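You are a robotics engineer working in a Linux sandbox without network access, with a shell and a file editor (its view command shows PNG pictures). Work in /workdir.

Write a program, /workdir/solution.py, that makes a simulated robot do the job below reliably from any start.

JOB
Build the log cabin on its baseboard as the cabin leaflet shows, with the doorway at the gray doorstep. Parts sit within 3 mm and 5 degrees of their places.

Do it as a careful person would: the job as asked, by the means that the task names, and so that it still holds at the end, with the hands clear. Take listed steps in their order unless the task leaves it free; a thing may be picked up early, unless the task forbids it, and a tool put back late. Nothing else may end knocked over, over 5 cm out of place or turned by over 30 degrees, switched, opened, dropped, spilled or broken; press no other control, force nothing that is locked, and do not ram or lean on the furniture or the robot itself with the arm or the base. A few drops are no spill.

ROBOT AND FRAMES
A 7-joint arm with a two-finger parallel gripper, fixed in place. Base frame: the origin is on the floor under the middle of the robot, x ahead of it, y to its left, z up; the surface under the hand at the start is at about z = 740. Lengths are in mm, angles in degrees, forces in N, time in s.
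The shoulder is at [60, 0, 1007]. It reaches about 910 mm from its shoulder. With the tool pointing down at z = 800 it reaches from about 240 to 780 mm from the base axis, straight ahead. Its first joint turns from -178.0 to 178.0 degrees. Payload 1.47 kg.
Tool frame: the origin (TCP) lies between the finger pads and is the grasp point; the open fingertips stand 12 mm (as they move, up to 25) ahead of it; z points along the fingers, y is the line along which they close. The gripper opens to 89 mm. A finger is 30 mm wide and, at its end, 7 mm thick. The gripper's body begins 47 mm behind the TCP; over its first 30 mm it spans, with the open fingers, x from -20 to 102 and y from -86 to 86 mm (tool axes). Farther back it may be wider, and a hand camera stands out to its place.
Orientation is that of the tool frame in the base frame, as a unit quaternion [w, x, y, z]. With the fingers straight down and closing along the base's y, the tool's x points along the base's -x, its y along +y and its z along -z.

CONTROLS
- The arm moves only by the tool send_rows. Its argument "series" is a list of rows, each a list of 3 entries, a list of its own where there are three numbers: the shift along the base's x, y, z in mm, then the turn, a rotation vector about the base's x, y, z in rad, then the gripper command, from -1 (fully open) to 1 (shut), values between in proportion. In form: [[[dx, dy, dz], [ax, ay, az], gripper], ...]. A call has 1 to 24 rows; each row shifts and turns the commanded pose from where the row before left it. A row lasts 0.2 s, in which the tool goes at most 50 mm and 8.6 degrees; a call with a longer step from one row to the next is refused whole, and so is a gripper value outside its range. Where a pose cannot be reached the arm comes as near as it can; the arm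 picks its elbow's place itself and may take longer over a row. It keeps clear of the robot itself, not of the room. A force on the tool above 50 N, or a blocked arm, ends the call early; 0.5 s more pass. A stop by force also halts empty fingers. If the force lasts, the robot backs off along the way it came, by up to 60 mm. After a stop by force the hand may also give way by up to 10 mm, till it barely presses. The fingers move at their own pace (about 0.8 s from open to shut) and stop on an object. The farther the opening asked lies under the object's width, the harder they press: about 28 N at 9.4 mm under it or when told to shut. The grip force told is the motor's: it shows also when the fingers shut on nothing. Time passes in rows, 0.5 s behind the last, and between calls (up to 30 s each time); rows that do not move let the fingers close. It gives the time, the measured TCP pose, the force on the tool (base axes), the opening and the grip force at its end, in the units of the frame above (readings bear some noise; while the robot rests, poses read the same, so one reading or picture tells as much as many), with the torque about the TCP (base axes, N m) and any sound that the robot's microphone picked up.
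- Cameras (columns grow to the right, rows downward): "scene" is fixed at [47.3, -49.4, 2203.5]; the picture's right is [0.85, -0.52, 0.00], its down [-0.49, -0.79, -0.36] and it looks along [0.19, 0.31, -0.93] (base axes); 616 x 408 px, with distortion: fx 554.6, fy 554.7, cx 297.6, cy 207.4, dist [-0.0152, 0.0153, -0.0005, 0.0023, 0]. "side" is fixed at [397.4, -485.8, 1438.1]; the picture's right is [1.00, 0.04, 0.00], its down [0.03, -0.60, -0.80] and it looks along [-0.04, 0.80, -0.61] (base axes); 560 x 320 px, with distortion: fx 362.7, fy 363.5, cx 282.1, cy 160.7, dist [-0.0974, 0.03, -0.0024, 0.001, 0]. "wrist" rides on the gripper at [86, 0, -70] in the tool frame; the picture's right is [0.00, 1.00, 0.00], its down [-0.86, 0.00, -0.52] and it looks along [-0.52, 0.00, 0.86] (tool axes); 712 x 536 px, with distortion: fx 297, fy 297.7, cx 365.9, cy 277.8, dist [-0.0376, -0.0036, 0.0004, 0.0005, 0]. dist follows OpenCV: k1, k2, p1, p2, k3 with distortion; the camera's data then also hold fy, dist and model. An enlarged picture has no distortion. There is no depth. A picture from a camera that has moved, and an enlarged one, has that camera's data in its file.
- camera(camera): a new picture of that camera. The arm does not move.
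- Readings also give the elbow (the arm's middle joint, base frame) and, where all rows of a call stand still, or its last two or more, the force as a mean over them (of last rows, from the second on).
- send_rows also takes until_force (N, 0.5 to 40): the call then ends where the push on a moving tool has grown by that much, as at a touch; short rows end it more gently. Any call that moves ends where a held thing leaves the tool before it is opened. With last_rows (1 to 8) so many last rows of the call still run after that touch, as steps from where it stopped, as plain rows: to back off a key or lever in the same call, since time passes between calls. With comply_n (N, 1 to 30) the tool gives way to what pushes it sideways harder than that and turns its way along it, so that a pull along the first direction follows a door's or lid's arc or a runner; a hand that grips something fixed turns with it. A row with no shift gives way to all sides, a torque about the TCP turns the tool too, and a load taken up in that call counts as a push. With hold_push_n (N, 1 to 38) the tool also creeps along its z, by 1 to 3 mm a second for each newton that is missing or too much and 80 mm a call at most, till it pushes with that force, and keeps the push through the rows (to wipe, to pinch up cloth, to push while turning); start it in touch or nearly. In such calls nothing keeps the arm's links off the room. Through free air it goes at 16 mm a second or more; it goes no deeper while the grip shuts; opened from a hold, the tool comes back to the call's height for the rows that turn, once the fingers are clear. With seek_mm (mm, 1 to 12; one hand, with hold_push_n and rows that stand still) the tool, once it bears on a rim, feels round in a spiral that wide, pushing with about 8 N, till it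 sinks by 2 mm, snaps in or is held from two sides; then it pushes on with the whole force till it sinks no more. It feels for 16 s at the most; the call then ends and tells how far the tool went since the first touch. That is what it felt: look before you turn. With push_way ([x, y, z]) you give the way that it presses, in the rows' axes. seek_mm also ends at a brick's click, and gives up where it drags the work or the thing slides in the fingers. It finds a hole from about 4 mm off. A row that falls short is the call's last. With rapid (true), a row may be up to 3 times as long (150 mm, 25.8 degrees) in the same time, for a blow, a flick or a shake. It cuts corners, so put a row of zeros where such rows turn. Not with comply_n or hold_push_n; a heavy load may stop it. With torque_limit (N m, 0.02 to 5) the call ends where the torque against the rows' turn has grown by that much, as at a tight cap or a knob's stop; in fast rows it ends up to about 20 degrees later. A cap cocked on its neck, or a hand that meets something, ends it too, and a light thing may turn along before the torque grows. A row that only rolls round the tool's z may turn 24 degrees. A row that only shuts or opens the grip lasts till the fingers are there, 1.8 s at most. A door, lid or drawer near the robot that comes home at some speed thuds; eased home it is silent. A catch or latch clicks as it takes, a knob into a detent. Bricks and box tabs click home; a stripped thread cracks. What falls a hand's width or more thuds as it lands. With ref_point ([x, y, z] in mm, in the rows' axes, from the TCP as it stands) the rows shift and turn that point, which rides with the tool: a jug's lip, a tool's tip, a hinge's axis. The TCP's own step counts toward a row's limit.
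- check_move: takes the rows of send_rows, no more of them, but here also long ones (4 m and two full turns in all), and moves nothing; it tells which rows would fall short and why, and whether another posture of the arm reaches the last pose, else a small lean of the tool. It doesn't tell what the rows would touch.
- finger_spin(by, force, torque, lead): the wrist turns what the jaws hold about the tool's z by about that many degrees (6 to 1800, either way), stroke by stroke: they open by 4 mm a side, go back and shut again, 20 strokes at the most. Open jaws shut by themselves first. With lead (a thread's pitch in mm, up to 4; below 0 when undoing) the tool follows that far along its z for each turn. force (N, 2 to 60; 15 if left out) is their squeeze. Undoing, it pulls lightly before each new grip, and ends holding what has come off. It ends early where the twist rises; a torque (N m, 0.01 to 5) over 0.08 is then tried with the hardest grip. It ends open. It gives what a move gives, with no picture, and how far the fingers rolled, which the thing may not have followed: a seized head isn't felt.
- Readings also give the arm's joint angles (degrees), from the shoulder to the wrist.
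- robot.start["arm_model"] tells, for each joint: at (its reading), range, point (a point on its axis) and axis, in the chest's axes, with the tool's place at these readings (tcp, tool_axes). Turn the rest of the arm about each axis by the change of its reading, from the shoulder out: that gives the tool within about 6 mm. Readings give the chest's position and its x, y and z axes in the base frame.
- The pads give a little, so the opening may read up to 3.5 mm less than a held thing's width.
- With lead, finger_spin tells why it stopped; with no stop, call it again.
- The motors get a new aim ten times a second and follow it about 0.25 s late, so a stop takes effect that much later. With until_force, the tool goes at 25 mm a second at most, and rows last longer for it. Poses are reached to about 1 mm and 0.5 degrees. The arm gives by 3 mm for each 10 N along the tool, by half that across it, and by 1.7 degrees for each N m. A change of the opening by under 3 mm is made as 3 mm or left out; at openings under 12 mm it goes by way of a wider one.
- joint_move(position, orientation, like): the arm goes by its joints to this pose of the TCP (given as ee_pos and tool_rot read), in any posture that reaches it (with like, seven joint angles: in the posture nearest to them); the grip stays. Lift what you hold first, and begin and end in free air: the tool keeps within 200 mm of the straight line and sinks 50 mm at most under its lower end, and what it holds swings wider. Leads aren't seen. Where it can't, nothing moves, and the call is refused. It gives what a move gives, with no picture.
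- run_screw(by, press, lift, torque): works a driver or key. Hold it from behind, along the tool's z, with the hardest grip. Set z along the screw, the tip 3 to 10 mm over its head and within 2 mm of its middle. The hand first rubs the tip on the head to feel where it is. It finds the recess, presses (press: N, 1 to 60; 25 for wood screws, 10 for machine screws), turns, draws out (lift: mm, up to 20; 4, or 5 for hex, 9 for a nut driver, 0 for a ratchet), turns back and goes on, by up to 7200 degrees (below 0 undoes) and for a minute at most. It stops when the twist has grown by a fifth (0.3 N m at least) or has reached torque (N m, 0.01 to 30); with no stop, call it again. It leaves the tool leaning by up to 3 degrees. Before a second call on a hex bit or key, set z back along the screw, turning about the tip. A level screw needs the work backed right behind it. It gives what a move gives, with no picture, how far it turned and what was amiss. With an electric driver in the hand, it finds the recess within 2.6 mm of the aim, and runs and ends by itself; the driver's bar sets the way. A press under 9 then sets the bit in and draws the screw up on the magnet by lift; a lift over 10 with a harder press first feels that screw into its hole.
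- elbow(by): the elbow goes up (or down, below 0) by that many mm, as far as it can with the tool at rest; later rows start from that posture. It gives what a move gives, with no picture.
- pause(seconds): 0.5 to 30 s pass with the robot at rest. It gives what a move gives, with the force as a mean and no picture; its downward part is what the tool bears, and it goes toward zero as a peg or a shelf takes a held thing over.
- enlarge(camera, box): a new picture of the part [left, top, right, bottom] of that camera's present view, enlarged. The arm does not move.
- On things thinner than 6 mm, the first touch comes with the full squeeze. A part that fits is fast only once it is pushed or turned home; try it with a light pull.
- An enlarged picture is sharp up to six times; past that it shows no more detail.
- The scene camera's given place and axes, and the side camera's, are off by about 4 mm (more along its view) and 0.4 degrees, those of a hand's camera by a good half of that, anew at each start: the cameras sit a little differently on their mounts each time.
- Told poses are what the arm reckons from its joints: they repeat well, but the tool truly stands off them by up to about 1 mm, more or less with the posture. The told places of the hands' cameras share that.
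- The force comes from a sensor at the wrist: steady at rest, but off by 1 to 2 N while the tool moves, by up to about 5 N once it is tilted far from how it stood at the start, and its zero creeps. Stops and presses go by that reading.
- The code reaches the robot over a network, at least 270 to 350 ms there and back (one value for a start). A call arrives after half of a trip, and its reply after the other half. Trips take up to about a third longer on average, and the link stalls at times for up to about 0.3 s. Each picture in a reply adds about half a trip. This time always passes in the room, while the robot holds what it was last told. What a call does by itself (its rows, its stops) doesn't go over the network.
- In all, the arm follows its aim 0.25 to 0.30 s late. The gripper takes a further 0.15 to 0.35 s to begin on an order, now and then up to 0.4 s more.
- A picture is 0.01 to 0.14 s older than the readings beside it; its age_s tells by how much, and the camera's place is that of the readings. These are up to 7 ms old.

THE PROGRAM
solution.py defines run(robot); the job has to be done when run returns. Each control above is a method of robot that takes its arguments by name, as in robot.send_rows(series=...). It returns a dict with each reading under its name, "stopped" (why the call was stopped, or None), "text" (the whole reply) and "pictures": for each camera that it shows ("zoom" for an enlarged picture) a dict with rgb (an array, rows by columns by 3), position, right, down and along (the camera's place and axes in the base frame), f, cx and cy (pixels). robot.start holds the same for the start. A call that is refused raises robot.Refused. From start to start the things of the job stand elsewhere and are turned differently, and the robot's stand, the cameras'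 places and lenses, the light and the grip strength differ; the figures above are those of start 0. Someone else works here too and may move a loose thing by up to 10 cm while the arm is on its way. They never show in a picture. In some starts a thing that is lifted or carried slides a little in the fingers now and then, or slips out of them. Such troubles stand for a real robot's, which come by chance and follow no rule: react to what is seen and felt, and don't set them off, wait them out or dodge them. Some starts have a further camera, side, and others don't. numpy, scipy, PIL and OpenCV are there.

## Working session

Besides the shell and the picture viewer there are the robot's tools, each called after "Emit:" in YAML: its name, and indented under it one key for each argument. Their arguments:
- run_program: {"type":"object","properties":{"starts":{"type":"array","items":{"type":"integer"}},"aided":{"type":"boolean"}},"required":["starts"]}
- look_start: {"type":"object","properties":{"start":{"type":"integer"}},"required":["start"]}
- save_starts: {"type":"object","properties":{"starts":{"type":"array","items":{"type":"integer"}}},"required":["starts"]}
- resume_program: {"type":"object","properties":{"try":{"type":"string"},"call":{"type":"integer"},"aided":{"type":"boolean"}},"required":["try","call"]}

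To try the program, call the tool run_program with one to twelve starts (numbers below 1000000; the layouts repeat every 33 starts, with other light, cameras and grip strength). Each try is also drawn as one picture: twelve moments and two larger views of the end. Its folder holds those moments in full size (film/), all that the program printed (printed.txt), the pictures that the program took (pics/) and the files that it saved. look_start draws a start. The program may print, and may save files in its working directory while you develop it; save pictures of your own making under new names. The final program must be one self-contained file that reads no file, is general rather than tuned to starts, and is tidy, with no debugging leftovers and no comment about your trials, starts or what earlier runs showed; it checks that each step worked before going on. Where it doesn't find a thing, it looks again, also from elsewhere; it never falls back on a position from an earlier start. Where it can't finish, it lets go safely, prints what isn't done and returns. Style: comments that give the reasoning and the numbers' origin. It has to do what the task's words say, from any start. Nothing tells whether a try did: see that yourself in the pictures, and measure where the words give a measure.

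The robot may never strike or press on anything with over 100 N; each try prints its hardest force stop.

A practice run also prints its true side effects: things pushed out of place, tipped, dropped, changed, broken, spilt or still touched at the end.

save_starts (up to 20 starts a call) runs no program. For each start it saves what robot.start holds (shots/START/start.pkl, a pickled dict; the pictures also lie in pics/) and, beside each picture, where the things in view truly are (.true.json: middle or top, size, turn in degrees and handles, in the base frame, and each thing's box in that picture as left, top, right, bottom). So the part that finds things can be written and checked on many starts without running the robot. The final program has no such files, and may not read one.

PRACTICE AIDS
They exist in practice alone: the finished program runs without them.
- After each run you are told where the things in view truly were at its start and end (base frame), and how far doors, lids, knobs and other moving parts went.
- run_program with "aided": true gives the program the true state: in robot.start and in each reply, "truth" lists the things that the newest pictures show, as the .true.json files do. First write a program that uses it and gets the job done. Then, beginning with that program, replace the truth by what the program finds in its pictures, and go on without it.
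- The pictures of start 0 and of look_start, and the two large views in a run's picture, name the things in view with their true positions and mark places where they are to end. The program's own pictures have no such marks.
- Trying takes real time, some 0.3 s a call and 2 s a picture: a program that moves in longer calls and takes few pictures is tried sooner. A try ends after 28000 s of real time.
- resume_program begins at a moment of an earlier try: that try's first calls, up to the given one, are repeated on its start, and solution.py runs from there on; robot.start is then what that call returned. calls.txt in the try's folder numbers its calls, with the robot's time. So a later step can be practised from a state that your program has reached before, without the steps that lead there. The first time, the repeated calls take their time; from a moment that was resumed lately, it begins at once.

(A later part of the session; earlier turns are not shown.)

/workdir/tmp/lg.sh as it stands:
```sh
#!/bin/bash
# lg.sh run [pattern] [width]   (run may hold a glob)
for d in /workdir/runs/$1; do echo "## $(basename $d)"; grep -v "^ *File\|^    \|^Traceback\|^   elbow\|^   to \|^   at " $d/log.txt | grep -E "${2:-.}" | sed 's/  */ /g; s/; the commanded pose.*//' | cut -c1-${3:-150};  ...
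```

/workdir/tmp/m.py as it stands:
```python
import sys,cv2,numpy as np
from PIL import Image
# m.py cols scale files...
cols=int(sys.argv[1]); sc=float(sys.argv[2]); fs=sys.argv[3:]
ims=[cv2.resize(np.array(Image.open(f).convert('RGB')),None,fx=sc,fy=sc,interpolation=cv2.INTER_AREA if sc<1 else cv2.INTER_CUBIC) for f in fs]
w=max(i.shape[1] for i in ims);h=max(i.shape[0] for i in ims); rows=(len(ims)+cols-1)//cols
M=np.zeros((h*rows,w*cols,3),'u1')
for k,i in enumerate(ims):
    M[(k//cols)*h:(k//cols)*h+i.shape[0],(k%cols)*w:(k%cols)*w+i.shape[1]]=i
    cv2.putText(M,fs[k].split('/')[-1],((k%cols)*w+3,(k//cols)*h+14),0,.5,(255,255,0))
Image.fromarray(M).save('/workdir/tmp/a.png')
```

Emit:
run_program:
  starts: [88,89,90,91,92,93,94,95,96,97,98,113]

```text
start 88: the program ran to its end; ended at 1858 s after 1079 calls; force stops 0; side effects: none; picture: runs/050_start88/film.png
truly, at the start (base frame, mm): cabin baseboard middle [424.0, -43.0, 755.0], turned -95.0 degrees; end wall log middle [255.0, 419.0, 759.0], turned -118.0 degrees; end wall log middle [241.0, 207.0, 759.0], turned 115.0 degrees; doorway log middle [410.0, 163.0, 759.0], turned 0.0 degrees; doorway log middle [512.0, 133.0, 759.0], turned 18.0 degrees; long wall log middle [396.0, 314.0, 759.0], turned -90.0 degrees; end wall log middle [306.0, 347.0, 759.0], turned -90.0 degrees; end wall log middle [305.0, 201.0, 759.0], turned -90.0 degrees; doorway log middle [308.0, -503.0, 747.0], turned 172.0 degrees; doorway log middle [416.0, -497.0, 755.0], turned 29.0 degrees; long wall log middle [441.0, 313.0, 759.0], turned -90.0 degrees; end wall log middle [351.0, 347.0, 759.0], turned -90.0 degrees; end wall log middle [350.0, 201.0, 759.0], turned -90.0 degrees; long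 wall log middle [486.0, 313.0, 759.0], turned -90.0 degrees; long wall log middle [531.0, 312.0, 759.0], turned -90.0 degrees; cabin gable middle [480.0, -288.0, 775.0], turned -89.0 degrees
truly, at the end (base frame, mm): cabin baseboard middle [424.0, -43.0, 755.0], turned -95.0 degrees; end wall log middle [426.0, -118.0, 809.0], turned 175.0 degrees; end wall log middle [439.0, 33.0, 771.0], turned -5.0 degrees; doorway log middle [399.0, 17.0, 780.0], turned -94.0 degrees; doorway log middle [389.0, -97.0, 780.0], turned 84.0 degrees; long wall log middle [470.0, -46.0, 780.0], turned 85.0 degrees; end wall log middle [426.0, -118.0, 790.0], turned 175.0 degrees; end wall log middle [426.0, -119.0, 771.0], turned 175.0 degrees; doorway log middle [389.0, -97.0, 800.0], turned 84.0 degrees; doorway log middle [399.0, 17.0, 800.0], turned -95.0 degrees; long wall log middle [469.0, -46.0, 800.0], turned 85.0 degrees; end wall log middle [439.0, 33.0, 809.0], turned 175.0 degrees; end wall log middle [438.0, 33.0, 790.0], turned 175.0 degrees; long wall log middle [470.0, -46.0, 819.0], turned 85.0 degrees; long wall log middle [394.0, -40.0, 819.0], turned 85.0 degrees; cabin gable middle [438.0, 32.0, 845.0], turned -5.0 degrees
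With 12 parts to go: stopped in row 6: the held thing left the tool; the commanded pose is now the measured one.
With 11 parts to go: the fingers shut to 0 mm on the doorway log.
With 11 parts to go: stopped in row 4: the held thing left the tool; the commanded pose is now the measured one.
With 7 parts to go: stopped in row 9: the held thing left the tool; the commanded pose is now the measured one.
With 2 parts to go: stopped in row 4: the held thing left the tool; the commanded pose is now the measured one.
The cabin is built; each part was seen in its seat.

start 89: the program ran to its end; ended at 1624 s after 931 calls; force stops 0; side effects: none; picture: runs/050_start89/film.png
truly, at the start (base frame, mm): cabin baseboard middle [402.0, 107.0, 755.0], turned -93.0 degrees; end wall log middle [274.0, 481.0, 759.0], turned -90.0 degrees; end wall log middle [223.0, 354.0, 750.0], turned 74.0 degrees; doorway log middle [423.0, 284.0, 759.0], turned 40.0 degrees; doorway log middle [523.0, 297.0, 759.0], turned 0.0 degrees; long wall log middle [409.0, 447.0, 759.0], turned -90.0 degrees; end wall log middle [319.0, 481.0, 759.0], turned -90.0 degrees; end wall log middle [318.0, 335.0, 759.0], turned -90.0 degrees; doorway log middle [355.0, -336.0, 759.0], turned 23.0 degrees; doorway log middle [440.0, -331.0, 759.0], turned -99.0 degrees; long wall log middle [454.0, 447.0, 759.0], turned -90.0 degrees; end wall log middle [364.0, 481.0, 759.0], turned -90.0 degrees; end wall log middle [363.0, 335.0, 759.0], turned -90.0 degrees; long wall log middle [499.0, 447.0, 759.0], turned -90.0 degrees; long wall log middle [544.0, 447.0, 759.0], turned -90.0 degrees; cabin gable middle [485.0, -136.0, 775.0], turned -87.0 degrees
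truly, at the end (base frame, mm): cabin baseboard middle [402.0, 107.0, 755.0], turned -93.0 degrees; end wall log middle [414.0, 183.0, 790.0], turned 178.0 degrees; end wall log middle [407.0, 31.0, 809.0], turned 177.0 degrees; doorway log middle [370.0, 51.0, 780.0], turned 87.0 degrees; doorway log middle [369.0, 52.0, 800.0], turned 88.0 degrees; long wall log middle [448.0, 105.0, 780.0], turned 87.0 degrees; end wall log middle [406.0, 31.0, 790.0], turned 178.0 degrees; end wall log middle [414.0, 183.0, 771.0], turned 177.0 degrees; doorway log middle [375.0, 166.0, 780.0], turned -92.0 degrees; doorway log middle [375.0, 165.0, 800.0], turned -92.0 degrees; long wall log middle [448.0, 105.0, 800.0], turned 87.0 degrees; end wall log middle [413.0, 183.0, 809.0], turned 178.0 degrees; end wall log middle [407.0, 30.0, 771.0], turned 177.0 degrees; long wall log middle [448.0, 105.0, 819.0], turned 88.0 degrees; long wall log middle [372.0, 108.0, 819.0], turned -92.0 degrees; cabin gable middle [413.0, 182.0, 845.0], turned -3.0 degrees
With 9 parts to go: it found no way there; nothing moved.
With 9 parts to go: it found no way there; nothing moved.
The cabin is built; each part was seen in its seat.

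start 90: the program ran to its end; ended at 1412 s after 782 calls; force stops 0; side effects: none; picture: runs/050_start90/film.png
truly, at the start (base frame, mm): cabin baseboard middle [402.0, 109.0, 755.0], turned -89.0 degrees; end wall log middle [270.0, 470.0, 759.0], turned -102.0 degrees; end wall log middle [241.0, 333.0, 759.0], turned 84.0 degrees; doorway log middle [415.0, 315.0, 759.0], turned 0.0 degrees; doorway log middle [514.0, 292.0, 759.0], turned 53.0 degrees; long wall log middle [400.0, 465.0, 759.0], turned -90.0 degrees; end wall log middle [310.0, 498.0, 759.0], turned -90.0 degrees; end wall log middle [310.0, 352.0, 759.0], turned -90.0 degrees; doorway log middle [245.0, -355.0, 747.0], turned 137.0 degrees; doorway log middle [402.0, -293.0, 759.0], turned 0.0 degrees; long wall log middle [445.0, 465.0, 759.0], turned -90.0 degrees; end wall log middle [355.0, 498.0, 759.0], turned -90.0 degrees; end wall log middle [355.0, 352.0, 759.0], turned -90.0 degrees; long wall log middle [490.0, 465.0, 759.0], turned -90.0 degrees; long wall log middle [519.0, 471.0, 759.0], turned -90.0 degrees; cabin gable middle [505.0, -111.0, 775.0], turned 81.0 degrees
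truly, at the end (base frame, mm): cabin baseboard middle [402.0, 109.0, 755.0], turned -89.0 degrees; end wall log middle [412.0, 33.0, 790.0], turned -179.0 degrees; end wall log middle [409.0, 185.0, 771.0], turned 1.0 degrees; doorway log middle [373.0, 51.0, 780.0], turned 91.0 degrees; doorway log middle [371.0, 166.0, 800.0], turned -89.0 degrees; long wall log middle [448.0, 110.0, 780.0], turned 91.0 degrees; end wall log middle [409.0, 184.0, 809.0], turned -179.0 degrees; end wall log middle [412.0, 33.0, 771.0], turned -179.0 degrees; doorway log middle [373.0, 50.0, 800.0], turned 91.0 degrees; doorway log middle [371.0, 166.0, 780.0], turned -89.0 degrees; long wall log middle [448.0, 110.0, 800.0], turned 91.0 degrees; end wall log middle [411.0, 33.0, 809.0], turned -178.0 degrees; end wall log middle [409.0, 185.0, 790.0], turned -179.0 degrees; long wall log middle [448.0, 109.0, 819.0], turned 91.0 degrees; long wall log middle [372.0, 108.0, 819.0], turned 91.0 degrees; cabin gable middle [409.0, 185.0, 845.0], turned -179.0 degrees
The cabin is built; each part was seen in its seat.

start 91: the program ran to its end; ended at 1389 s after 781 calls; force stops 0; side effects: none; picture: runs/050_start91/film.png
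truly, at the start (base frame, mm): cabin baseboard middle [408.0, 432.0, 755.0], turned -46.0 degrees; end wall log middle [12.0, 555.0, 759.0], turned -44.0 degrees; end wall log middle [94.0, 446.0, 759.0], turned 175.0 degrees; doorway log middle [272.0, 559.0, 759.0], turned -47.0 degrees; doorway log middle [317.0, 610.0, 759.0], turned 46.0 degrees; long wall log middle [129.0, 630.0, 759.0], turned -44.0 degrees; end wall log middle [43.0, 587.0, 759.0], turned -44.0 degrees; end wall log middle [149.0, 487.0, 759.0], turned -44.0 degrees; doorway log middle [566.0, -25.0, 758.0], turned -119.0 degrees; doorway log middle [628.0, 50.0, 759.0], turned 28.0 degrees; long wall log middle [152.0, 674.0, 759.0], turned -43.0 degrees; end wall log middle [74.0, 620.0, 759.0], turned -44.0 degrees; end wall log middle [180.0, 519.0, 759.0], turned -44.0 degrees; long wall log middle [191.0, 695.0, 759.0], turned -44.0 degrees; long wall log middle [222.0, 728.0, 759.0], turned -44.0 degrees; cabin gable middle [668.0, 304.0, 775.0], turned 123.0 degrees
truly, at the end (base frame, mm): cabin baseboard middle [408.0, 431.0, 755.0], turned -46.0 degrees; end wall log middle [466.0, 382.0, 790.0], turned -136.0 degrees; end wall log middle [361.0, 492.0, 771.0], turned 44.0 degrees; doorway log middle [346.0, 451.0, 800.0], turned -46.0 degrees; doorway log middle [426.0, 368.0, 800.0], turned 134.0 degrees; long wall log middle [441.0, 463.0, 780.0], turned 134.0 degrees; end wall log middle [361.0, 492.0, 809.0], turned -136.0 degrees; end wall log middle [467.0, 383.0, 771.0], turned -136.0 degrees; doorway log middle [347.0, 452.0, 780.0], turned -46.0 degrees; doorway log middle [426.0, 369.0, 780.0], turned 134.0 degrees; long wall log middle [440.0, 463.0, 800.0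], turned 134.0 degrees; end wall log middle [467.0, 382.0, 809.0], turned -136.0 degrees; end wall log middle [361.0, 492.0, 790.0], turned -136.0 degrees; long wall log middle [441.0, 463.0, 819.0], turned 134.0 degrees; long wall log middle [387.0, 410.0, 819.0], turned 134.0 degrees; cabin gable middle [361.0, 491.0, 845.0], turned -136.0 degrees
The cabin is built; each part was seen in its seat.

start 92: the program ran to its end; ended at 1709 s after 993 calls; force stops 0; side effects: none; picture: runs/050_start92/film.png
truly, at the start (base frame, mm): cabin baseboard middle [460.0, 119.0, 755.0], turned -93.0 degrees; end wall log middle [324.0, 535.0, 759.0], turned -86.0 degrees; end wall log middle [315.0, 352.0, 759.0], turned -90.0 degrees; doorway log middle [465.0, 315.0, 759.0], turned 0.0 degrees; doorway log middle [560.0, 305.0, 759.0], turned -57.0 degrees; long wall log middle [450.0, 465.0, 759.0], turned -90.0 degrees; end wall log middle [360.0, 498.0, 759.0], turned -90.0 degrees; end wall log middle [360.0, 352.0, 759.0], turned -90.0 degrees; doorway log middle [288.0, -296.0, 759.0], turned 6.0 degrees; doorway log middle [381.0, -347.0, 754.0], turned 129.0 degrees; long wall log middle [495.0, 465.0, 759.0], turned -90.0 degrees; end wall log middle [405.0, 498.0, 759.0], turned -90.0 degrees; end wall log middle [405.0, 352.0, 759.0], turned -90.0 degrees; long wall log middle [540.0, 465.0, 759.0], turned -90.0 degrees; long wall log middle [585.0, 465.0, 759.0], turned -90.0 degrees; cabin gable middle [528.0, -184.0, 775.0], turned -94.0 degrees
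truly, at the end (base frame, mm): cabin baseboard middle [362.0, 132.0, 755.0], turned -94.0 degrees; end wall log middle [375.0, 207.0, 809.0], turned 176.0 degrees; end wall log middle [376.0, 207.0, 771.0], turned 176.0 degrees; doorway log middle [336.0, 191.0, 800.0], turned -94.0 degrees; doorway log middle [327.0, 77.0, 800.0], turned 86.0 degrees; long wall log middle [407.0, 129.0, 780.0], turned -94.0 degrees; end wall log middle [364.0, 56.0, 790.0], turned 176.0 degrees; end wall log middle [364.0, 56.0, 771.0], turned 176.0 degrees; doorway log middle [336.0, 192.0, 780.0], turned -94.0 degrees; doorway log middle [328.0, 77.0, 780.0], turned 85.0 degrees; long wall log middle [407.0, 129.0, 800.0], turned -94.0 degrees; end wall log middle [363.0, 55.0, 809.0], turned 176.0 degrees; end wall log middle [375.0, 207.0, 790.0], turned 176.0 degrees; long wall log middle [407.0, 129.0, 819.0], turned -94.0 degrees; long wall log middle [331.0, 134.0, 819.0], turned -94.0 degrees; cabin gable middle [374.0, 207.0, 845.0], turned -4.0 degrees
With 20 parts to go: the fingers didn't meet the baseboard.
With 2 parts to go: stopped in row 14: the held thing left the tool; the commanded pose is now the measured one.
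With 2 parts to go: stopped in row 16: the held thing left the tool; the commanded pose is now the measured one.
The cabin is built; each part was seen in its seat.

start 93: the program ran to its end; ended at 1466 s after 830 calls; force stops 0; side effects: none; picture: runs/050_start93/film.png
truly, at the start (base frame, mm): cabin baseboard middle [382.0, 472.0, 755.0], turned -38.0 degrees; end wall log middle [-23.0, 610.0, 759.0], turned -45.0 degrees; end wall log middle [80.0, 507.0, 759.0], turned -45.0 degrees; doorway log middle [215.0, 574.0, 759.0], turned 152.0 degrees; doorway log middle [283.0, 658.0, 759.0], turned 45.0 degrees; long wall log middle [95.0, 682.0, 759.0], turned -45.0 degrees; end wall log middle [8.0, 642.0, 759.0], turned -45.0 degrees; end wall log middle [142.0, 500.0, 759.0], turned 134.0 degrees; doorway log middle [514.0, -3.0, 747.0], turned 128.0 degrees; doorway log middle [627.0, 95.0, 759.0], turned -120.0 degrees; long wall log middle [127.0, 714.0, 759.0], turned -45.0 degrees; end wall log middle [40.0, 674.0, 759.0], turned -45.0 degrees; end wall log middle [144.0, 571.0, 759.0], turned -45.0 degrees; long wall log middle [159.0, 746.0, 759.0], turned -45.0 degrees; long wall log middle [191.0, 778.0, 759.0], turned -45.0 degrees; cabin gable middle [579.0, 317.0, 775.0], turned -41.0 degrees
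truly, at the end (base frame, mm): cabin baseboard middle [382.0, 472.0, 755.0], turned -38.0 degrees; end wall log middle [447.0, 432.0, 790.0], turned -127.0 degrees; end wall log middle [447.0, 431.0, 771.0], turned -128.0 degrees; doorway log middle [410.0, 413.0, 780.0], turned 142.0 degrees; doorway log middle [318.0, 483.0, 800.0], turned -38.0 degrees; long wall log middle [410.0, 508.0, 780.0], turned 142.0 degrees; end wall log middle [327.0, 524.0, 809.0], turned -128.0 degrees; end wall log middle [326.0, 524.0, 771.0], turned 52.0 degrees; doorway log middle [409.0, 412.0, 800.0], turned 142.0 degrees; doorway log middle [318.0, 483.0, 780.0], turned -38.0 degrees; long wall log middle [410.0, 508.0, 800.0], turned 142.0 degrees; end wall log middle [447.0, 431.0, 809.0], turned -127.0 degrees; end wall log middle [326.0, 525.0, 790.0], turned -128.0 degrees; long wall log middle [410.0, 508.0, 819.0], turned 142.0 degrees; long wall log middle [363.0, 448.0, 819.0], turned -38.0 degrees; cabin gable middle [326.0, 525.0, 845.0], turned 52.0 degrees
The cabin is built; each part was seen in its seat.

start 94: the program ran to its end; ended at 1463 s after 816 calls; force stops 0; side effects: none; picture: runs/050_start94/film.png
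truly, at the start (base frame, mm): cabin baseboard middle [254.0, 441.0, 755.0], turned -48.0 degrees; end wall log middle [-151.0, 683.0, 756.0], turned 136.0 degrees; end wall log middle [9.0, 507.0, 759.0], turned -45.0 degrees; doorway log middle [165.0, 573.0, 759.0], turned -143.0 degrees; doorway log middle [233.0, 680.0, 759.0], turned -30.0 degrees; long wall log middle [25.0, 682.0, 759.0], turned -45.0 degrees; end wall log middle [-62.0, 642.0, 759.0], turned -45.0 degrees; end wall log middle [41.0, 539.0, 759.0], turned -45.0 degrees; doorway log middle [500.0, 33.0, 757.0], turned -82.0 degrees; doorway log middle [608.0, 128.0, 747.0], turned -130.0 degrees; long wall log middle [57.0, 714.0, 759.0], turned -45.0 degrees; end wall log middle [-30.0, 674.0, 759.0], turned -45.0 degrees; end wall log middle [73.0, 571.0, 759.0], turned -45.0 degrees; long wall log middle [88.0, 746.0, 759.0], turned -45.0 degrees; long wall log middle [120.0, 778.0, 759.0], turned -45.0 degrees; cabin gable middle [509.0, 331.0, 775.0], turned -44.0 degrees
truly, at the end (base frame, mm): cabin baseboard middle [254.0, 441.0, 755.0], turned -48.0 degrees; end wall log middle [311.0, 390.0, 809.0], turned 43.0 degrees; end wall log middle [209.0, 503.0, 771.0], turned -138.0 degrees; doorway log middle [271.0, 378.0, 780.0], turned 132.0 degrees; doorway log middle [193.0, 463.0, 800.0], turned -48.0 degrees; long wall log middle [288.0, 472.0, 780.0], turned -48.0 degrees; end wall log middle [311.0, 390.0, 790.0], turned -138.0 degrees; end wall log middle [311.0, 390.0, 771.0], turned -138.0 degrees; doorway log middle [193.0, 464.0, 780.0], turned -48.0 degrees; doorway log middle [270.0, 379.0, 800.0], turned 133.0 degrees; long wall log middle [288.0, 472.0, 800.0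], turned 132.0 degrees; end wall log middle [209.0, 503.0, 809.0], turned -137.0 degrees; end wall log middle [209.0, 503.0, 790.0], turned -138.0 degrees; long wall log middle [288.0, 472.0, 819.0], turned 132.0 degrees; long wall log middle [231.0, 421.0, 819.0], turned 132.0 degrees; cabin gable middle [209.0, 502.0, 845.0], turned 42.0 degrees
The cabin is built; each part was seen in its seat.

start 95: the program ran to its end; ended at 1399 s after 798 calls; force stops 0; side effects: none; picture: runs/050_start95/film.png
truly, at the start (base frame, mm): cabin baseboard middle [464.0, 62.0, 755.0], turned -90.0 degrees; end wall log middle [341.0, 547.0, 747.0], turned 173.0 degrees; end wall log middle [315.0, 302.0, 759.0], turned -90.0 degrees; doorway log middle [454.0, 244.0, 759.0], turned 69.0 degrees; doorway log middle [592.0, 251.0, 759.0], turned -73.0 degrees; long wall log middle [450.0, 415.0, 759.0], turned -90.0 degrees; end wall log middle [360.0, 448.0, 759.0], turned -90.0 degrees; end wall log middle [360.0, 302.0, 759.0], turned -90.0 degrees; doorway log middle [336.0, -336.0, 759.0], turned 1.0 degrees; doorway log middle [434.0, -365.0, 759.0], turned -54.0 degrees; long wall log middle [495.0, 415.0, 759.0], turned -90.0 degrees; end wall log middle [405.0, 448.0, 759.0], turned -90.0 degrees; end wall log middle [405.0, 302.0, 759.0], turned -90.0 degrees; long wall log middle [540.0, 415.0, 759.0], turned -90.0 degrees; long wall log middle [585.0, 415.0, 759.0], turned -90.0 degrees; cabin gable middle [528.0, -173.0, 775.0], turned -89.0 degrees
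truly, at the end (base frame, mm): cabin baseboard middle [464.0, 62.0, 755.0], turned -90.0 degrees; end wall log middle [473.0, -14.0, 809.0], turned 1.0 degrees; end wall log middle [472.0, 137.0, 771.0], turned -180.0 degrees; doorway log middle [435.0, 4.0, 780.0], turned 90.0 degrees; doorway log middle [435.0, 4.0, 800.0], turned 90.0 degrees; long wall log middle [510.0, 62.0, 780.0], turned 90.0 degrees; end wall log middle [473.0, -14.0, 790.0], turned -179.0 degrees; end wall log middle [473.0, -14.0, 771.0], turned -180.0 degrees; doorway log middle [435.0, 119.0, 780.0], turned -90.0 degrees; doorway log middle [434.0, 119.0, 800.0], turned -90.0 degrees; long wall log middle [510.0, 62.0, 800.0], turned 90.0 degrees; end wall log middle [472.0, 138.0, 809.0], turned -180.0 degrees; end wall log middle [472.0, 138.0, 790.0], turned -179.0 degrees; long wall log middle [510.0, 62.0, 819.0], turned 90.0 degrees; long wall log middle [434.0, 62.0, 819.0], turned 90.0 degrees; cabin gable middle [472.0, 137.0, 845.0], turned 0.0 degrees
The cabin is built; each part was seen in its seat.

start 96: the program ran to its end; ended at 1438 s after 831 calls; force stops 0; side effects: none; picture: runs/050_start96/film.png
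truly, at the start (base frame, mm): cabin baseboard middle [292.0, 471.0, 755.0], turned -49.0 degrees; end wall log middle [-59.0, 646.0, 759.0], turned -45.0 degrees; end wall log middle [45.0, 542.0, 759.0], turned -45.0 degrees; doorway log middle [177.0, 622.0, 759.0], turned 45.0 degrees; doorway log middle [247.0, 693.0, 759.0], turned 45.0 degrees; long wall log middle [60.0, 718.0, 759.0], turned -45.0 degrees; end wall log middle [-27.0, 677.0, 759.0], turned -45.0 degrees; end wall log middle [76.0, 574.0, 759.0], turned -45.0 degrees; doorway log middle [506.0, 80.0, 759.0], turned -3.0 degrees; doorway log middle [629.0, 222.0, 759.0], turned -83.0 degrees; long wall log middle [92.0, 750.0, 759.0], turned -45.0 degrees; end wall log middle [-28.0, 752.0, 759.0], turned 129.0 degrees; end wall log middle [108.0, 606.0, 759.0], turned -45.0 degrees; long wall log middle [124.0, 781.0, 759.0], turned -45.0 degrees; long wall log middle [156.0, 813.0, 759.0], turned -45.0 degrees; cabin gable middle [543.0, 374.0, 775.0], turned -46.0 degrees
truly, at the end (base frame, mm): cabin baseboard middle [292.0, 471.0, 755.0], turned -49.0 degrees; end wall log middle [347.0, 420.0, 790.0], turned -139.0 degrees; end wall log middle [249.0, 535.0, 771.0], turned -140.0 degrees; doorway log middle [232.0, 496.0, 800.0], turned -49.0 degrees; doorway log middle [307.0, 409.0, 800.0], turned 131.0 degrees; long wall log middle [326.0, 502.0, 780.0], turned -49.0 degrees; end wall log middle [249.0, 534.0, 809.0], turned -139.0 degrees; end wall log middle [348.0, 420.0, 771.0], turned -139.0 degrees; doorway log middle [232.0, 496.0, 780.0], turned -49.0 degrees; doorway log middle [307.0, 409.0, 780.0], turned 131.0 degrees; long wall log middle [327.0, 502.0, 800.0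], turned -49.0 degrees; end wall log middle [348.0, 419.0, 809.0], turned 41.0 degrees; end wall log middle [248.0, 535.0, 790.0], turned -138.0 degrees; long wall log middle [269.0, 451.0, 819.0], turned -49.0 degrees; cabin gable middle [247.0, 534.0, 845.0], turned 41.0 degrees; cabin gable middle [347.0, 419.0, 845.0], turned -139.0 degrees
With 5 parts to go: the gable has slid in the fingers.
The cabin is built; each part was seen in its seat.

start 97: the program ran to its end; ended at 1416 s after 796 calls; force stops 0; side effects: none; picture: runs/050_start97/film.png
truly, at the start (base frame, mm): cabin baseboard middle [411.0, 456.0, 755.0], turned -43.0 degrees; end wall log middle [-28.0, 657.0, 757.0], turned 173.0 degrees; end wall log middle [151.0, 507.0, 759.0], turned -45.0 degrees; doorway log middle [283.0, 587.0, 759.0], turned 45.0 degrees; doorway log middle [351.0, 646.0, 759.0], turned 24.0 degrees; long wall log middle [166.0, 682.0, 759.0], turned -45.0 degrees; end wall log middle [79.0, 642.0, 759.0], turned -45.0 degrees; end wall log middle [182.0, 539.0, 759.0], turned -45.0 degrees; doorway log middle [596.0, 57.0, 759.0], turned -82.0 degrees; doorway log middle [730.0, 217.0, 759.0], turned -141.0 degrees; long wall log middle [198.0, 714.0, 759.0], turned -45.0 degrees; end wall log middle [111.0, 674.0, 759.0], turned -45.0 degrees; end wall log middle [214.0, 571.0, 759.0], turned -45.0 degrees; long wall log middle [230.0, 746.0, 759.0], turned -45.0 degrees; long wall log middle [262.0, 778.0, 759.0], turned -45.0 degrees; cabin gable middle [698.0, 329.0, 775.0], turned 161.0 degrees
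truly, at the end (base frame, mm): cabin baseboard middle [411.0, 456.0, 755.0], turned -43.0 degrees; end wall log middle [360.0, 514.0, 809.0], turned 47.0 degrees; end wall log middle [361.0, 514.0, 771.0], turned -133.0 degrees; doorway log middle [431.0, 395.0, 780.0], turned 136.0 degrees; doorway log middle [431.0, 395.0, 800.0], turned 137.0 degrees; long wall log middle [442.0, 490.0, 780.0], turned 137.0 degrees; end wall log middle [471.0, 410.0, 790.0], turned -133.0 degrees; end wall log middle [471.0, 410.0, 771.0], turned -133.0 degrees; doorway log middle [349.0, 474.0, 780.0], turned -42.0 degrees; doorway log middle [348.0, 474.0, 800.0], turned -43.0 degrees; long wall log middle [441.0, 490.0, 800.0], turned 137.0 degrees; end wall log middle [471.0, 410.0, 809.0], turned -133.0 degrees; end wall log middle [360.0, 514.0, 790.0], turned -133.0 degrees; long wall log middle [441.0, 490.0, 819.0], turned 137.0 degrees; long wall log middle [389.0, 435.0, 819.0], turned -43.0 degrees; cabin gable middle [360.0, 515.0, 845.0], turned -133.0 degrees
The cabin is built; each part was seen in its seat.

start 98: the program ran to its end; ended at 1416 s after 815 calls; force stops 0; side effects: none; picture: runs/050_start98/film.png
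truly, at the start (base frame, mm): cabin baseboard middle [385.0, 474.0, 755.0], turned -44.0 degrees; end wall log middle [-24.0, 662.0, 759.0], turned -49.0 degrees; end wall log middle [123.0, 536.0, 759.0], turned -47.0 degrees; doorway log middle [258.0, 612.0, 759.0], turned 43.0 degrees; doorway log middle [349.0, 676.0, 759.0], turned -114.0 degrees; long wall log middle [145.0, 711.0, 759.0], turned -47.0 degrees; end wall log middle [57.0, 674.0, 759.0], turned -47.0 degrees; end wall log middle [156.0, 567.0, 759.0], turned -47.0 degrees; doorway log middle [655.0, 79.0, 747.0], turned -131.0 degrees; doorway log middle [713.0, 242.0, 759.0], turned -44.0 degrees; long wall log middle [178.0, 742.0, 759.0], turned -47.0 degrees; end wall log middle [90.0, 705.0, 759.0], turned -47.0 degrees; end wall log middle [189.0, 598.0, 759.0], turned -47.0 degrees; long wall log middle [211.0, 773.0, 759.0], turned -47.0 degrees; long wall log middle [244.0, 803.0, 759.0], turned -47.0 degrees; cabin gable middle [617.0, 344.0, 775.0], turned -47.0 degrees
truly, at the end (base frame, mm): cabin baseboard middle [385.0, 474.0, 755.0], turned -44.0 degrees; end wall log middle [446.0, 426.0, 790.0], turned -134.0 degrees; end wall log middle [337.0, 533.0, 771.0], turned -134.0 degrees; doorway log middle [324.0, 493.0, 780.0], turned -44.0 degrees; doorway log middle [323.0, 492.0, 800.0], turned -44.0 degrees; long wall log middle [418.0, 507.0, 780.0], turned 136.0 degrees; end wall log middle [336.0, 532.0, 809.0], turned -134.0 degrees; end wall log middle [446.0, 427.0, 771.0], turned -135.0 degrees; doorway log middle [406.0, 412.0, 800.0], turned 136.0 degrees; doorway log middle [406.0, 412.0, 780.0], turned 136.0 degrees; long wall log middle [418.0, 507.0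, 800.0], turned 136.0 degrees; end wall log middle [445.0, 426.0, 809.0], turned -134.0 degrees; end wall log middle [337.0, 533.0, 790.0], turned -134.0 degrees; long wall log middle [417.0, 506.0, 819.0], turned -44.0 degrees; long wall log middle [364.0, 452.0, 819.0], turned -44.0 degrees; cabin gable middle [336.0, 532.0, 845.0], turned 46.0 degrees
The cabin is built; each part was seen in its seat.

start 113: the program ran to its end; ended at 1338 s after 775 calls; force stops 0; side effects: none; picture: runs/050_start113/film.png
truly, at the start (base frame, mm): cabin baseboard middle [419.0, 456.0, 755.0], turned -41.0 degrees; end wall log middle [49.0, 606.0, 759.0], turned -45.0 degrees; end wall log middle [153.0, 503.0, 759.0], turned -45.0 degrees; doorway log middle [290.0, 593.0, 759.0], turned -102.0 degrees; doorway log middle [355.0, 654.0, 759.0], turned 45.0 degrees; long wall log middle [168.0, 679.0, 759.0], turned -45.0 degrees; end wall log middle [81.0, 638.0, 759.0], turned -45.0 degrees; end wall log middle [185.0, 535.0, 759.0], turned -45.0 degrees; doorway log middle [667.0, 89.0, 759.0], turned -176.0 degrees; doorway log middle [732.0, 210.0, 759.0], turned -115.0 degrees; long wall log middle [200.0, 710.0, 759.0], turned -45.0 degrees; end wall log middle [113.0, 670.0, 759.0], turned -45.0 degrees; end wall log middle [206.0, 583.0, 759.0], turned 136.0 degrees; long wall log middle [231.0, 742.0, 759.0], turned -45.0 degrees; long wall log middle [263.0, 774.0, 759.0], turned -45.0 degrees; cabin gable middle [630.0, 325.0, 775.0], turned -43.0 degrees
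truly, at the end (base frame, mm): cabin baseboard middle [419.0, 456.0, 755.0], turned -41.0 degrees; end wall log middle [482.0, 412.0, 790.0], turned -132.0 degrees; end wall log middle [368.0, 512.0, 771.0], turned -131.0 degrees; doorway log middle [443.0, 395.0, 780.0], turned 139.0 degrees; doorway log middle [443.0, 396.0, 800.0], turned 139.0 degrees; long wall log middle [450.0, 490.0, 780.0], turned 139.0 degrees; end wall log middle [368.0, 512.0, 809.0], turned -131.0 degrees; end wall log middle [482.0, 411.0, 771.0], turned -131.0 degrees; doorway log middle [357.0, 470.0, 780.0], turned -41.0 degrees; doorway log middle [357.0, 470.0, 800.0], turned -41.0 degrees; long wall log middle [450.0, 490.0, 800.0], turned 139.0 degrees; end wall log middle [482.0, 411.0, 809.0], turned -131.0 degrees; end wall log middle [368.0, 511.0, 790.0], turned 49.0 degrees; long wall log middle [450.0, 490.0, 819.0], turned 139.0 degrees; long wall log middle [400.0, 433.0, 819.0], turned -41.0 degrees; cabin gable middle [368.0, 512.0, 845.0], turned 49.0 degrees
With 14 parts to go: the end log isn't where it was seen.
The cabin is built; each part was seen in its seat.
```

```bash
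cd /workdir && fs=""; for d in runs/050_*; do f=$(ls $d/pics/*_zoom.png | tail -1); fs="$fs $f"; done; echo $fs; python3 tmp/m.py 4 0.6 $fs; tmp/lg.sh "050_*" "TROUBLE|short|  ! |PRINT" 200
```

```text
runs/050_start113/pics/837_zoom.png runs/050_start88/pics/997_zoom.png runs/050_start89/pics/995_zoom.png runs/050_start90/pics/843_zoom.png runs/050_start91/pics/843_zoom.png runs/050_start92/pics/996_zoom.png runs/050_start93/pics/893_zoom.png runs/050_start94/pics/878_zoom.png runs/050_start95/pics/860_zoom.png runs/050_start96/pics/894_zoom.png runs/050_start97/pics/857_zoom.png runs/050_start98/pics/877_zoom.png
## 050_start113
TROUBLE With 14 parts to go: the end log isn't where it was seen.
PRINT The cabin is built; each part was seen in its seat.
## 050_start88
 ! 368 send_rows stopped in row 6: the held thing left the tool
TROUBLE With 12 parts to go: stopped in row 6: the held thing left the tool
 ! 455 send_rows stopped in row 1: the held thing left the tool
TROUBLE With 11 parts to go: the fingers shut to 0 mm on the doorway log.
 ! 498 send_rows stopped in row 4: the held thing left the tool
TROUBLE With 11 parts to go: stopped in row 4: the held thing left the tool
 ! 698 send_rows stopped in row 9: the held thing left the tool
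TROUBLE With 7 parts to go: stopped in row 9: the held thing left the tool
 ! 921 send_rows stopped in row 4: the held thing left the tool
TROUBLE With 2 parts to go: stopped in row 4: the held thing left the tool
PRINT The cabin is built; each part was seen in its seat.
## 050_start89
TROUBLE With 9 parts to go: it found no way there; nothing moved.
TROUBLE With 9 parts to go: it found no way there; nothing moved.
 short: from [ 278.4 -116. 970.8 -36.4 -7.8 11.1] [-10.9, -39.0, -5.6, 148.9, -14.1, 79.4, 25.1] 
 short: from [ 144.5 -158. 939.3 -43.1 2.8 -28. ] [-26.4, -112.9, -52.5, 168.5, -38.2, 97.7, 12.5] 
 short: from [ 144.5 -158.1 939.3 -43.1 2.8 -28. ] [-26.4, -112.9, -52.5, 168.5, -38.2, 97.7, 12.5] 
PRINT The cabin is built; each part was seen in its seat.
## 050_start90
PRINT The cabin is built; each part was seen in its seat.
## 050_start91
PRINT The cabin is built; each part was seen in its seat.
## 050_start92
TROUBLE With 20 parts to go: the fingers didn't meet the baseboard.
 ! 748 send_rows stopped in row 14: the held thing left the tool
TROUBLE With 2 parts to go: stopped in row 14: the held thing left the tool
 ! 816 send_rows stopped in row 16: the held thing left the tool
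TROUBLE With 2 parts to go: stopped in row 16: the held thing left the tool
PRINT The cabin is built; each part was seen in its seat.
## 050_start93
 short: from [398.7 514.7 831.9 142.4 -0.2 -0.2] [35.7, 39.7, 27.4, 87.9, -20.7, 57.4, -73.3] 
PRINT The cabin is built; each part was seen in its seat.
## 050_start94
PRINT The cabin is built; each part was seen in its seat.
## 050_start95
PRINT The cabin is built; each part was seen in its seat.
## 050_start96
TROUBLE With 5 parts to go: the gable has slid in the fingers.
PRINT The cabin is built; each part was seen in its seat.
## 050_start97
PRINT The cabin is built; each part was seen in its seat.
## 050_start98
PRINT The cabin is built; each part was seen in its seat.
```

View /workdir/tmp/a.png

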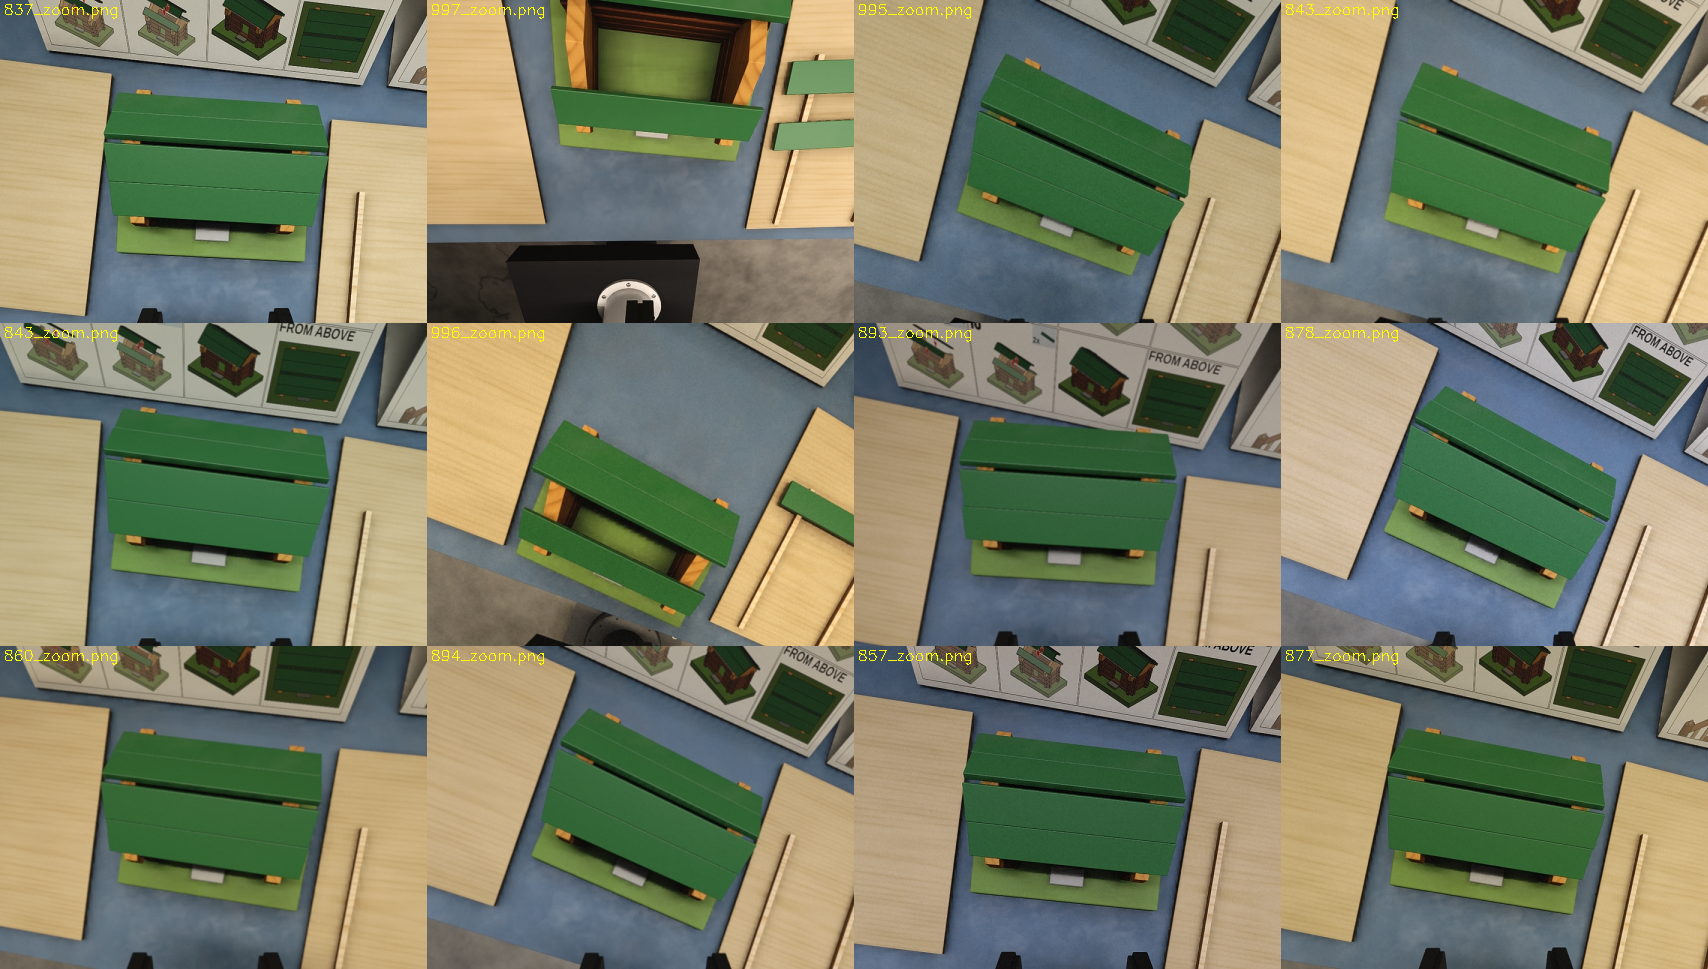

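```bash
cd /workdir && fs=""; for d in runs/050_start88 runs/050_start92; do f=$(ls $d/pics/*_zoom.png | sort -t/ -k4 -n | tail -1); fs="$fs $f"; done; echo $fs; python3 tmp/m.py 2 1 $fs; grep -n -B25 -A25 "TROUBLE" runs/050_start89/log.txt | cut -c1-220 | head -150
```

```text
runs/050_start88/pics/1145_zoom.png runs/050_start92/pics/1057_zoom.png
57-   h 0.3 True
58-365 == back long log of course 4 off 0.32 [-0.2 -0.9  0.3  0.2  0.   0.2] m 0.77 t 641
59-365 fetch left doorway log of course 4
60-372  examine door [ 439.1 -331.1  759.2] yaw 81.4 pitch -0.0 roll 0.0 m 0.63
61-382  pick door [ 439.  -331.3  759.2] yaw 81.1 pitch -0.0 roll 0.0 m 0.70 hold [13.   0.  17.7] lean 0 open 26.4 -> 14.5
62-386  line_up dhold [0.47, -0.21, -0.49, -0.01, 0.4, -0.01] m 0.65 dbase [0.62, 0.3, -0.04] m 0.77
63-   h 0.1 True
64-398 == left doorway log of course 4 off 0.16 [ 0.3 -0.3 -0.1  0.   0.7  0.2] m 0.73 t 699
65-398 fetch right doorway log of course 4
66-404  examine door [522.2 296.6 759.2] yaw 179.9 pitch -0.0 roll 0.0 m 0.76
67-414  pick door [522.4 296.8 759.2] yaw -179.9 pitch -0.0 roll 0.0 m 0.64 hold [13.   0.  17.7] lean 0 open 26.4 -> 14.5
68-418  line_up dhold [0.52, -0.2, -0.03, -0.0, 0.15, -0.01] m 0.65 dbase [-0.79, 0.13, 0.02] m 0.77
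69-   h 4.8 True
70-425  line_up dhold [-0.07, -0.0, -0.03, -0.0, -0.18, 0.02] m 0.64 dbase [-0.25, -0.0, 0.03] m 0.78
71-   h 0.3 True
72-438 == right doorway log of course 4 off 0.38 [-0.5 -1.   0.  -0.2  0.2 -0.2] m 0.77 t 773
73-438 fetch left end log of course 5
74-445  examine end [362.6 480.  759.2] yaw 89.8 pitch -0.0 roll 0.0 m 0.60
75-454  pick end [362.4 480.1 759.2] yaw 89.5 pitch -0.0 roll 0.0 m 0.66 hold [ 0.   0.  17.7] lean 0 open 26.4 -> 14.5
76-457  line_up dhold [-0.1, -0.15, -0.34, 0.0, 0.4, -0.06] m 0.63 dbase [0.46, -0.29, -0.05] m 0.69
77-   h 0.3 True
78-470 == left end log of course 5 off 0.42 [-1.2 -0.1  0.4  0.2 -0.  -0.2] m 0.73 t 826
79-470 fetch right end log of course 5
80-477  examine end [223.5 352.9 747.7] yaw 74.4 pitch 0.0 roll 90.0 m 0.47
81-486  pick end [223.8 352.8 747.7] yaw 74.3 pitch 0.0 roll 90.0 m 0.39 hold [ 4.1 -0.  28.9] lean 15 open 39.5 -> 21.6
82:TROUBLE With 9 parts to go: it found no way there; nothing moved.
83-499  put end [259.3 437.5 756.7] yaw 89.9 pitch 0.2 roll 89.9 m 0.39
84-499 fetch right end log of course 5
85-506  examine end [265.  437.1 756.7] yaw 90.2 pitch -0.0 roll 90.0 m 0.68
86-516  pick end [264.9 437.3 756.7] yaw 90.3 pitch -0.0 roll 90.0 m 0.71 hold [ 0.   0.  20.3] lean 0 open 31.5 -> 19.5
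87:TROUBLE With 9 parts to go: it found no way there; nothing moved.
88-528  put end [299.2 417.7 756.7] yaw -90.1 pitch -0.1 roll 90.0 m 0.71
89-528  stock: missing {} surplus {}
90-564  stock done: missing {} surplus {} []
91-564 fetch right end log of course 5
92-572  examine end [299.1 418.2 756.7] yaw 90.0 pitch -0.0 roll 90.0 m 0.69
93-581  pick end [299.  418.1 756.7] yaw 89.9 pitch -0.0 roll 90.0 m 0.66 hold [ 0.   0.  20.3] lean 0 open 31.5 -> 19.5
94-588  put end [ 364.6 -341.4  757.4] yaw 3.0 pitch 0.1 roll 90.1 m 0.66
95-588 fetch right end log of course 5
96-595  examine end [ 364.7 -354.5  750.2] yaw 2.9 pitch 0.0 roll 0.0 m 0.75
97-604  pick end [ 364.8 -354.5  750.2] yaw 3.0 pitch 0.0 roll 0.0 m 0.64 hold [ 0.  -0.  25.7] lean 0 open 26.4 -> 14.5
98-607  line_up dhold [0.01, -0.22, -0.59, 0.01, 0.3, 0.04] m 0.65 dbase [-0.5, -0.21, -0.01] m 0.64
99-   h -0.0 True
100-619 == right end log of course 5 off 0.17 [-0.  -0.   0.5  0.1  0.   0.1] m 0.77 t 1086
101-619 fetch back long log of course 6
102-627  examine long [497.6 446.6 759.2] yaw 89.8 pitch -0.0 roll 0.0 m 0.63
103-636  pick long [497.2 447.  759.2] yaw 89.6 pitch -0.0 roll 0.0 m 0.67 hold [-7.   0.  17.7] lean 0 open 26.4 -> 14.5
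104-640  line_up dhold [0.52, -0.22, -0.62, -0.0, 0.14, 0.01] m 0.66 dbase [0.36, -0.2, -0.02] m 0.69
105-   h 0.0 True
106-652 == back long log of course 6 off 0.20 [-0.5 -0.3  0.1 -0.   0.  -0.2] m 0.78 t 1145
107-652 fetch front long log of course 6
108-658  examine long [542.6 446.5 759.2] yaw 89.8 pitch -0.0 roll 0.0 m 0.68
109-667  pick long [542.2 446.8 759.2] yaw 89.5 pitch -0.0 roll 0.0 m 0.67 hold [-7.   0.  17.7] lean 0 open 26.4 -> 14.5
110-670  line_up dhold [0.29, -0.21, -0.32, -0.0, -0.27, 0.0] m 0.66 dbase [-0.03, 0.05, -0.05] m 0.77
111-   h 0.6 True
112-683 == front long log of course 6 off 0.26 [ 0.1 -0.   0.8  0.8 -0.2 -0.1] m 0.75 t 1198
```

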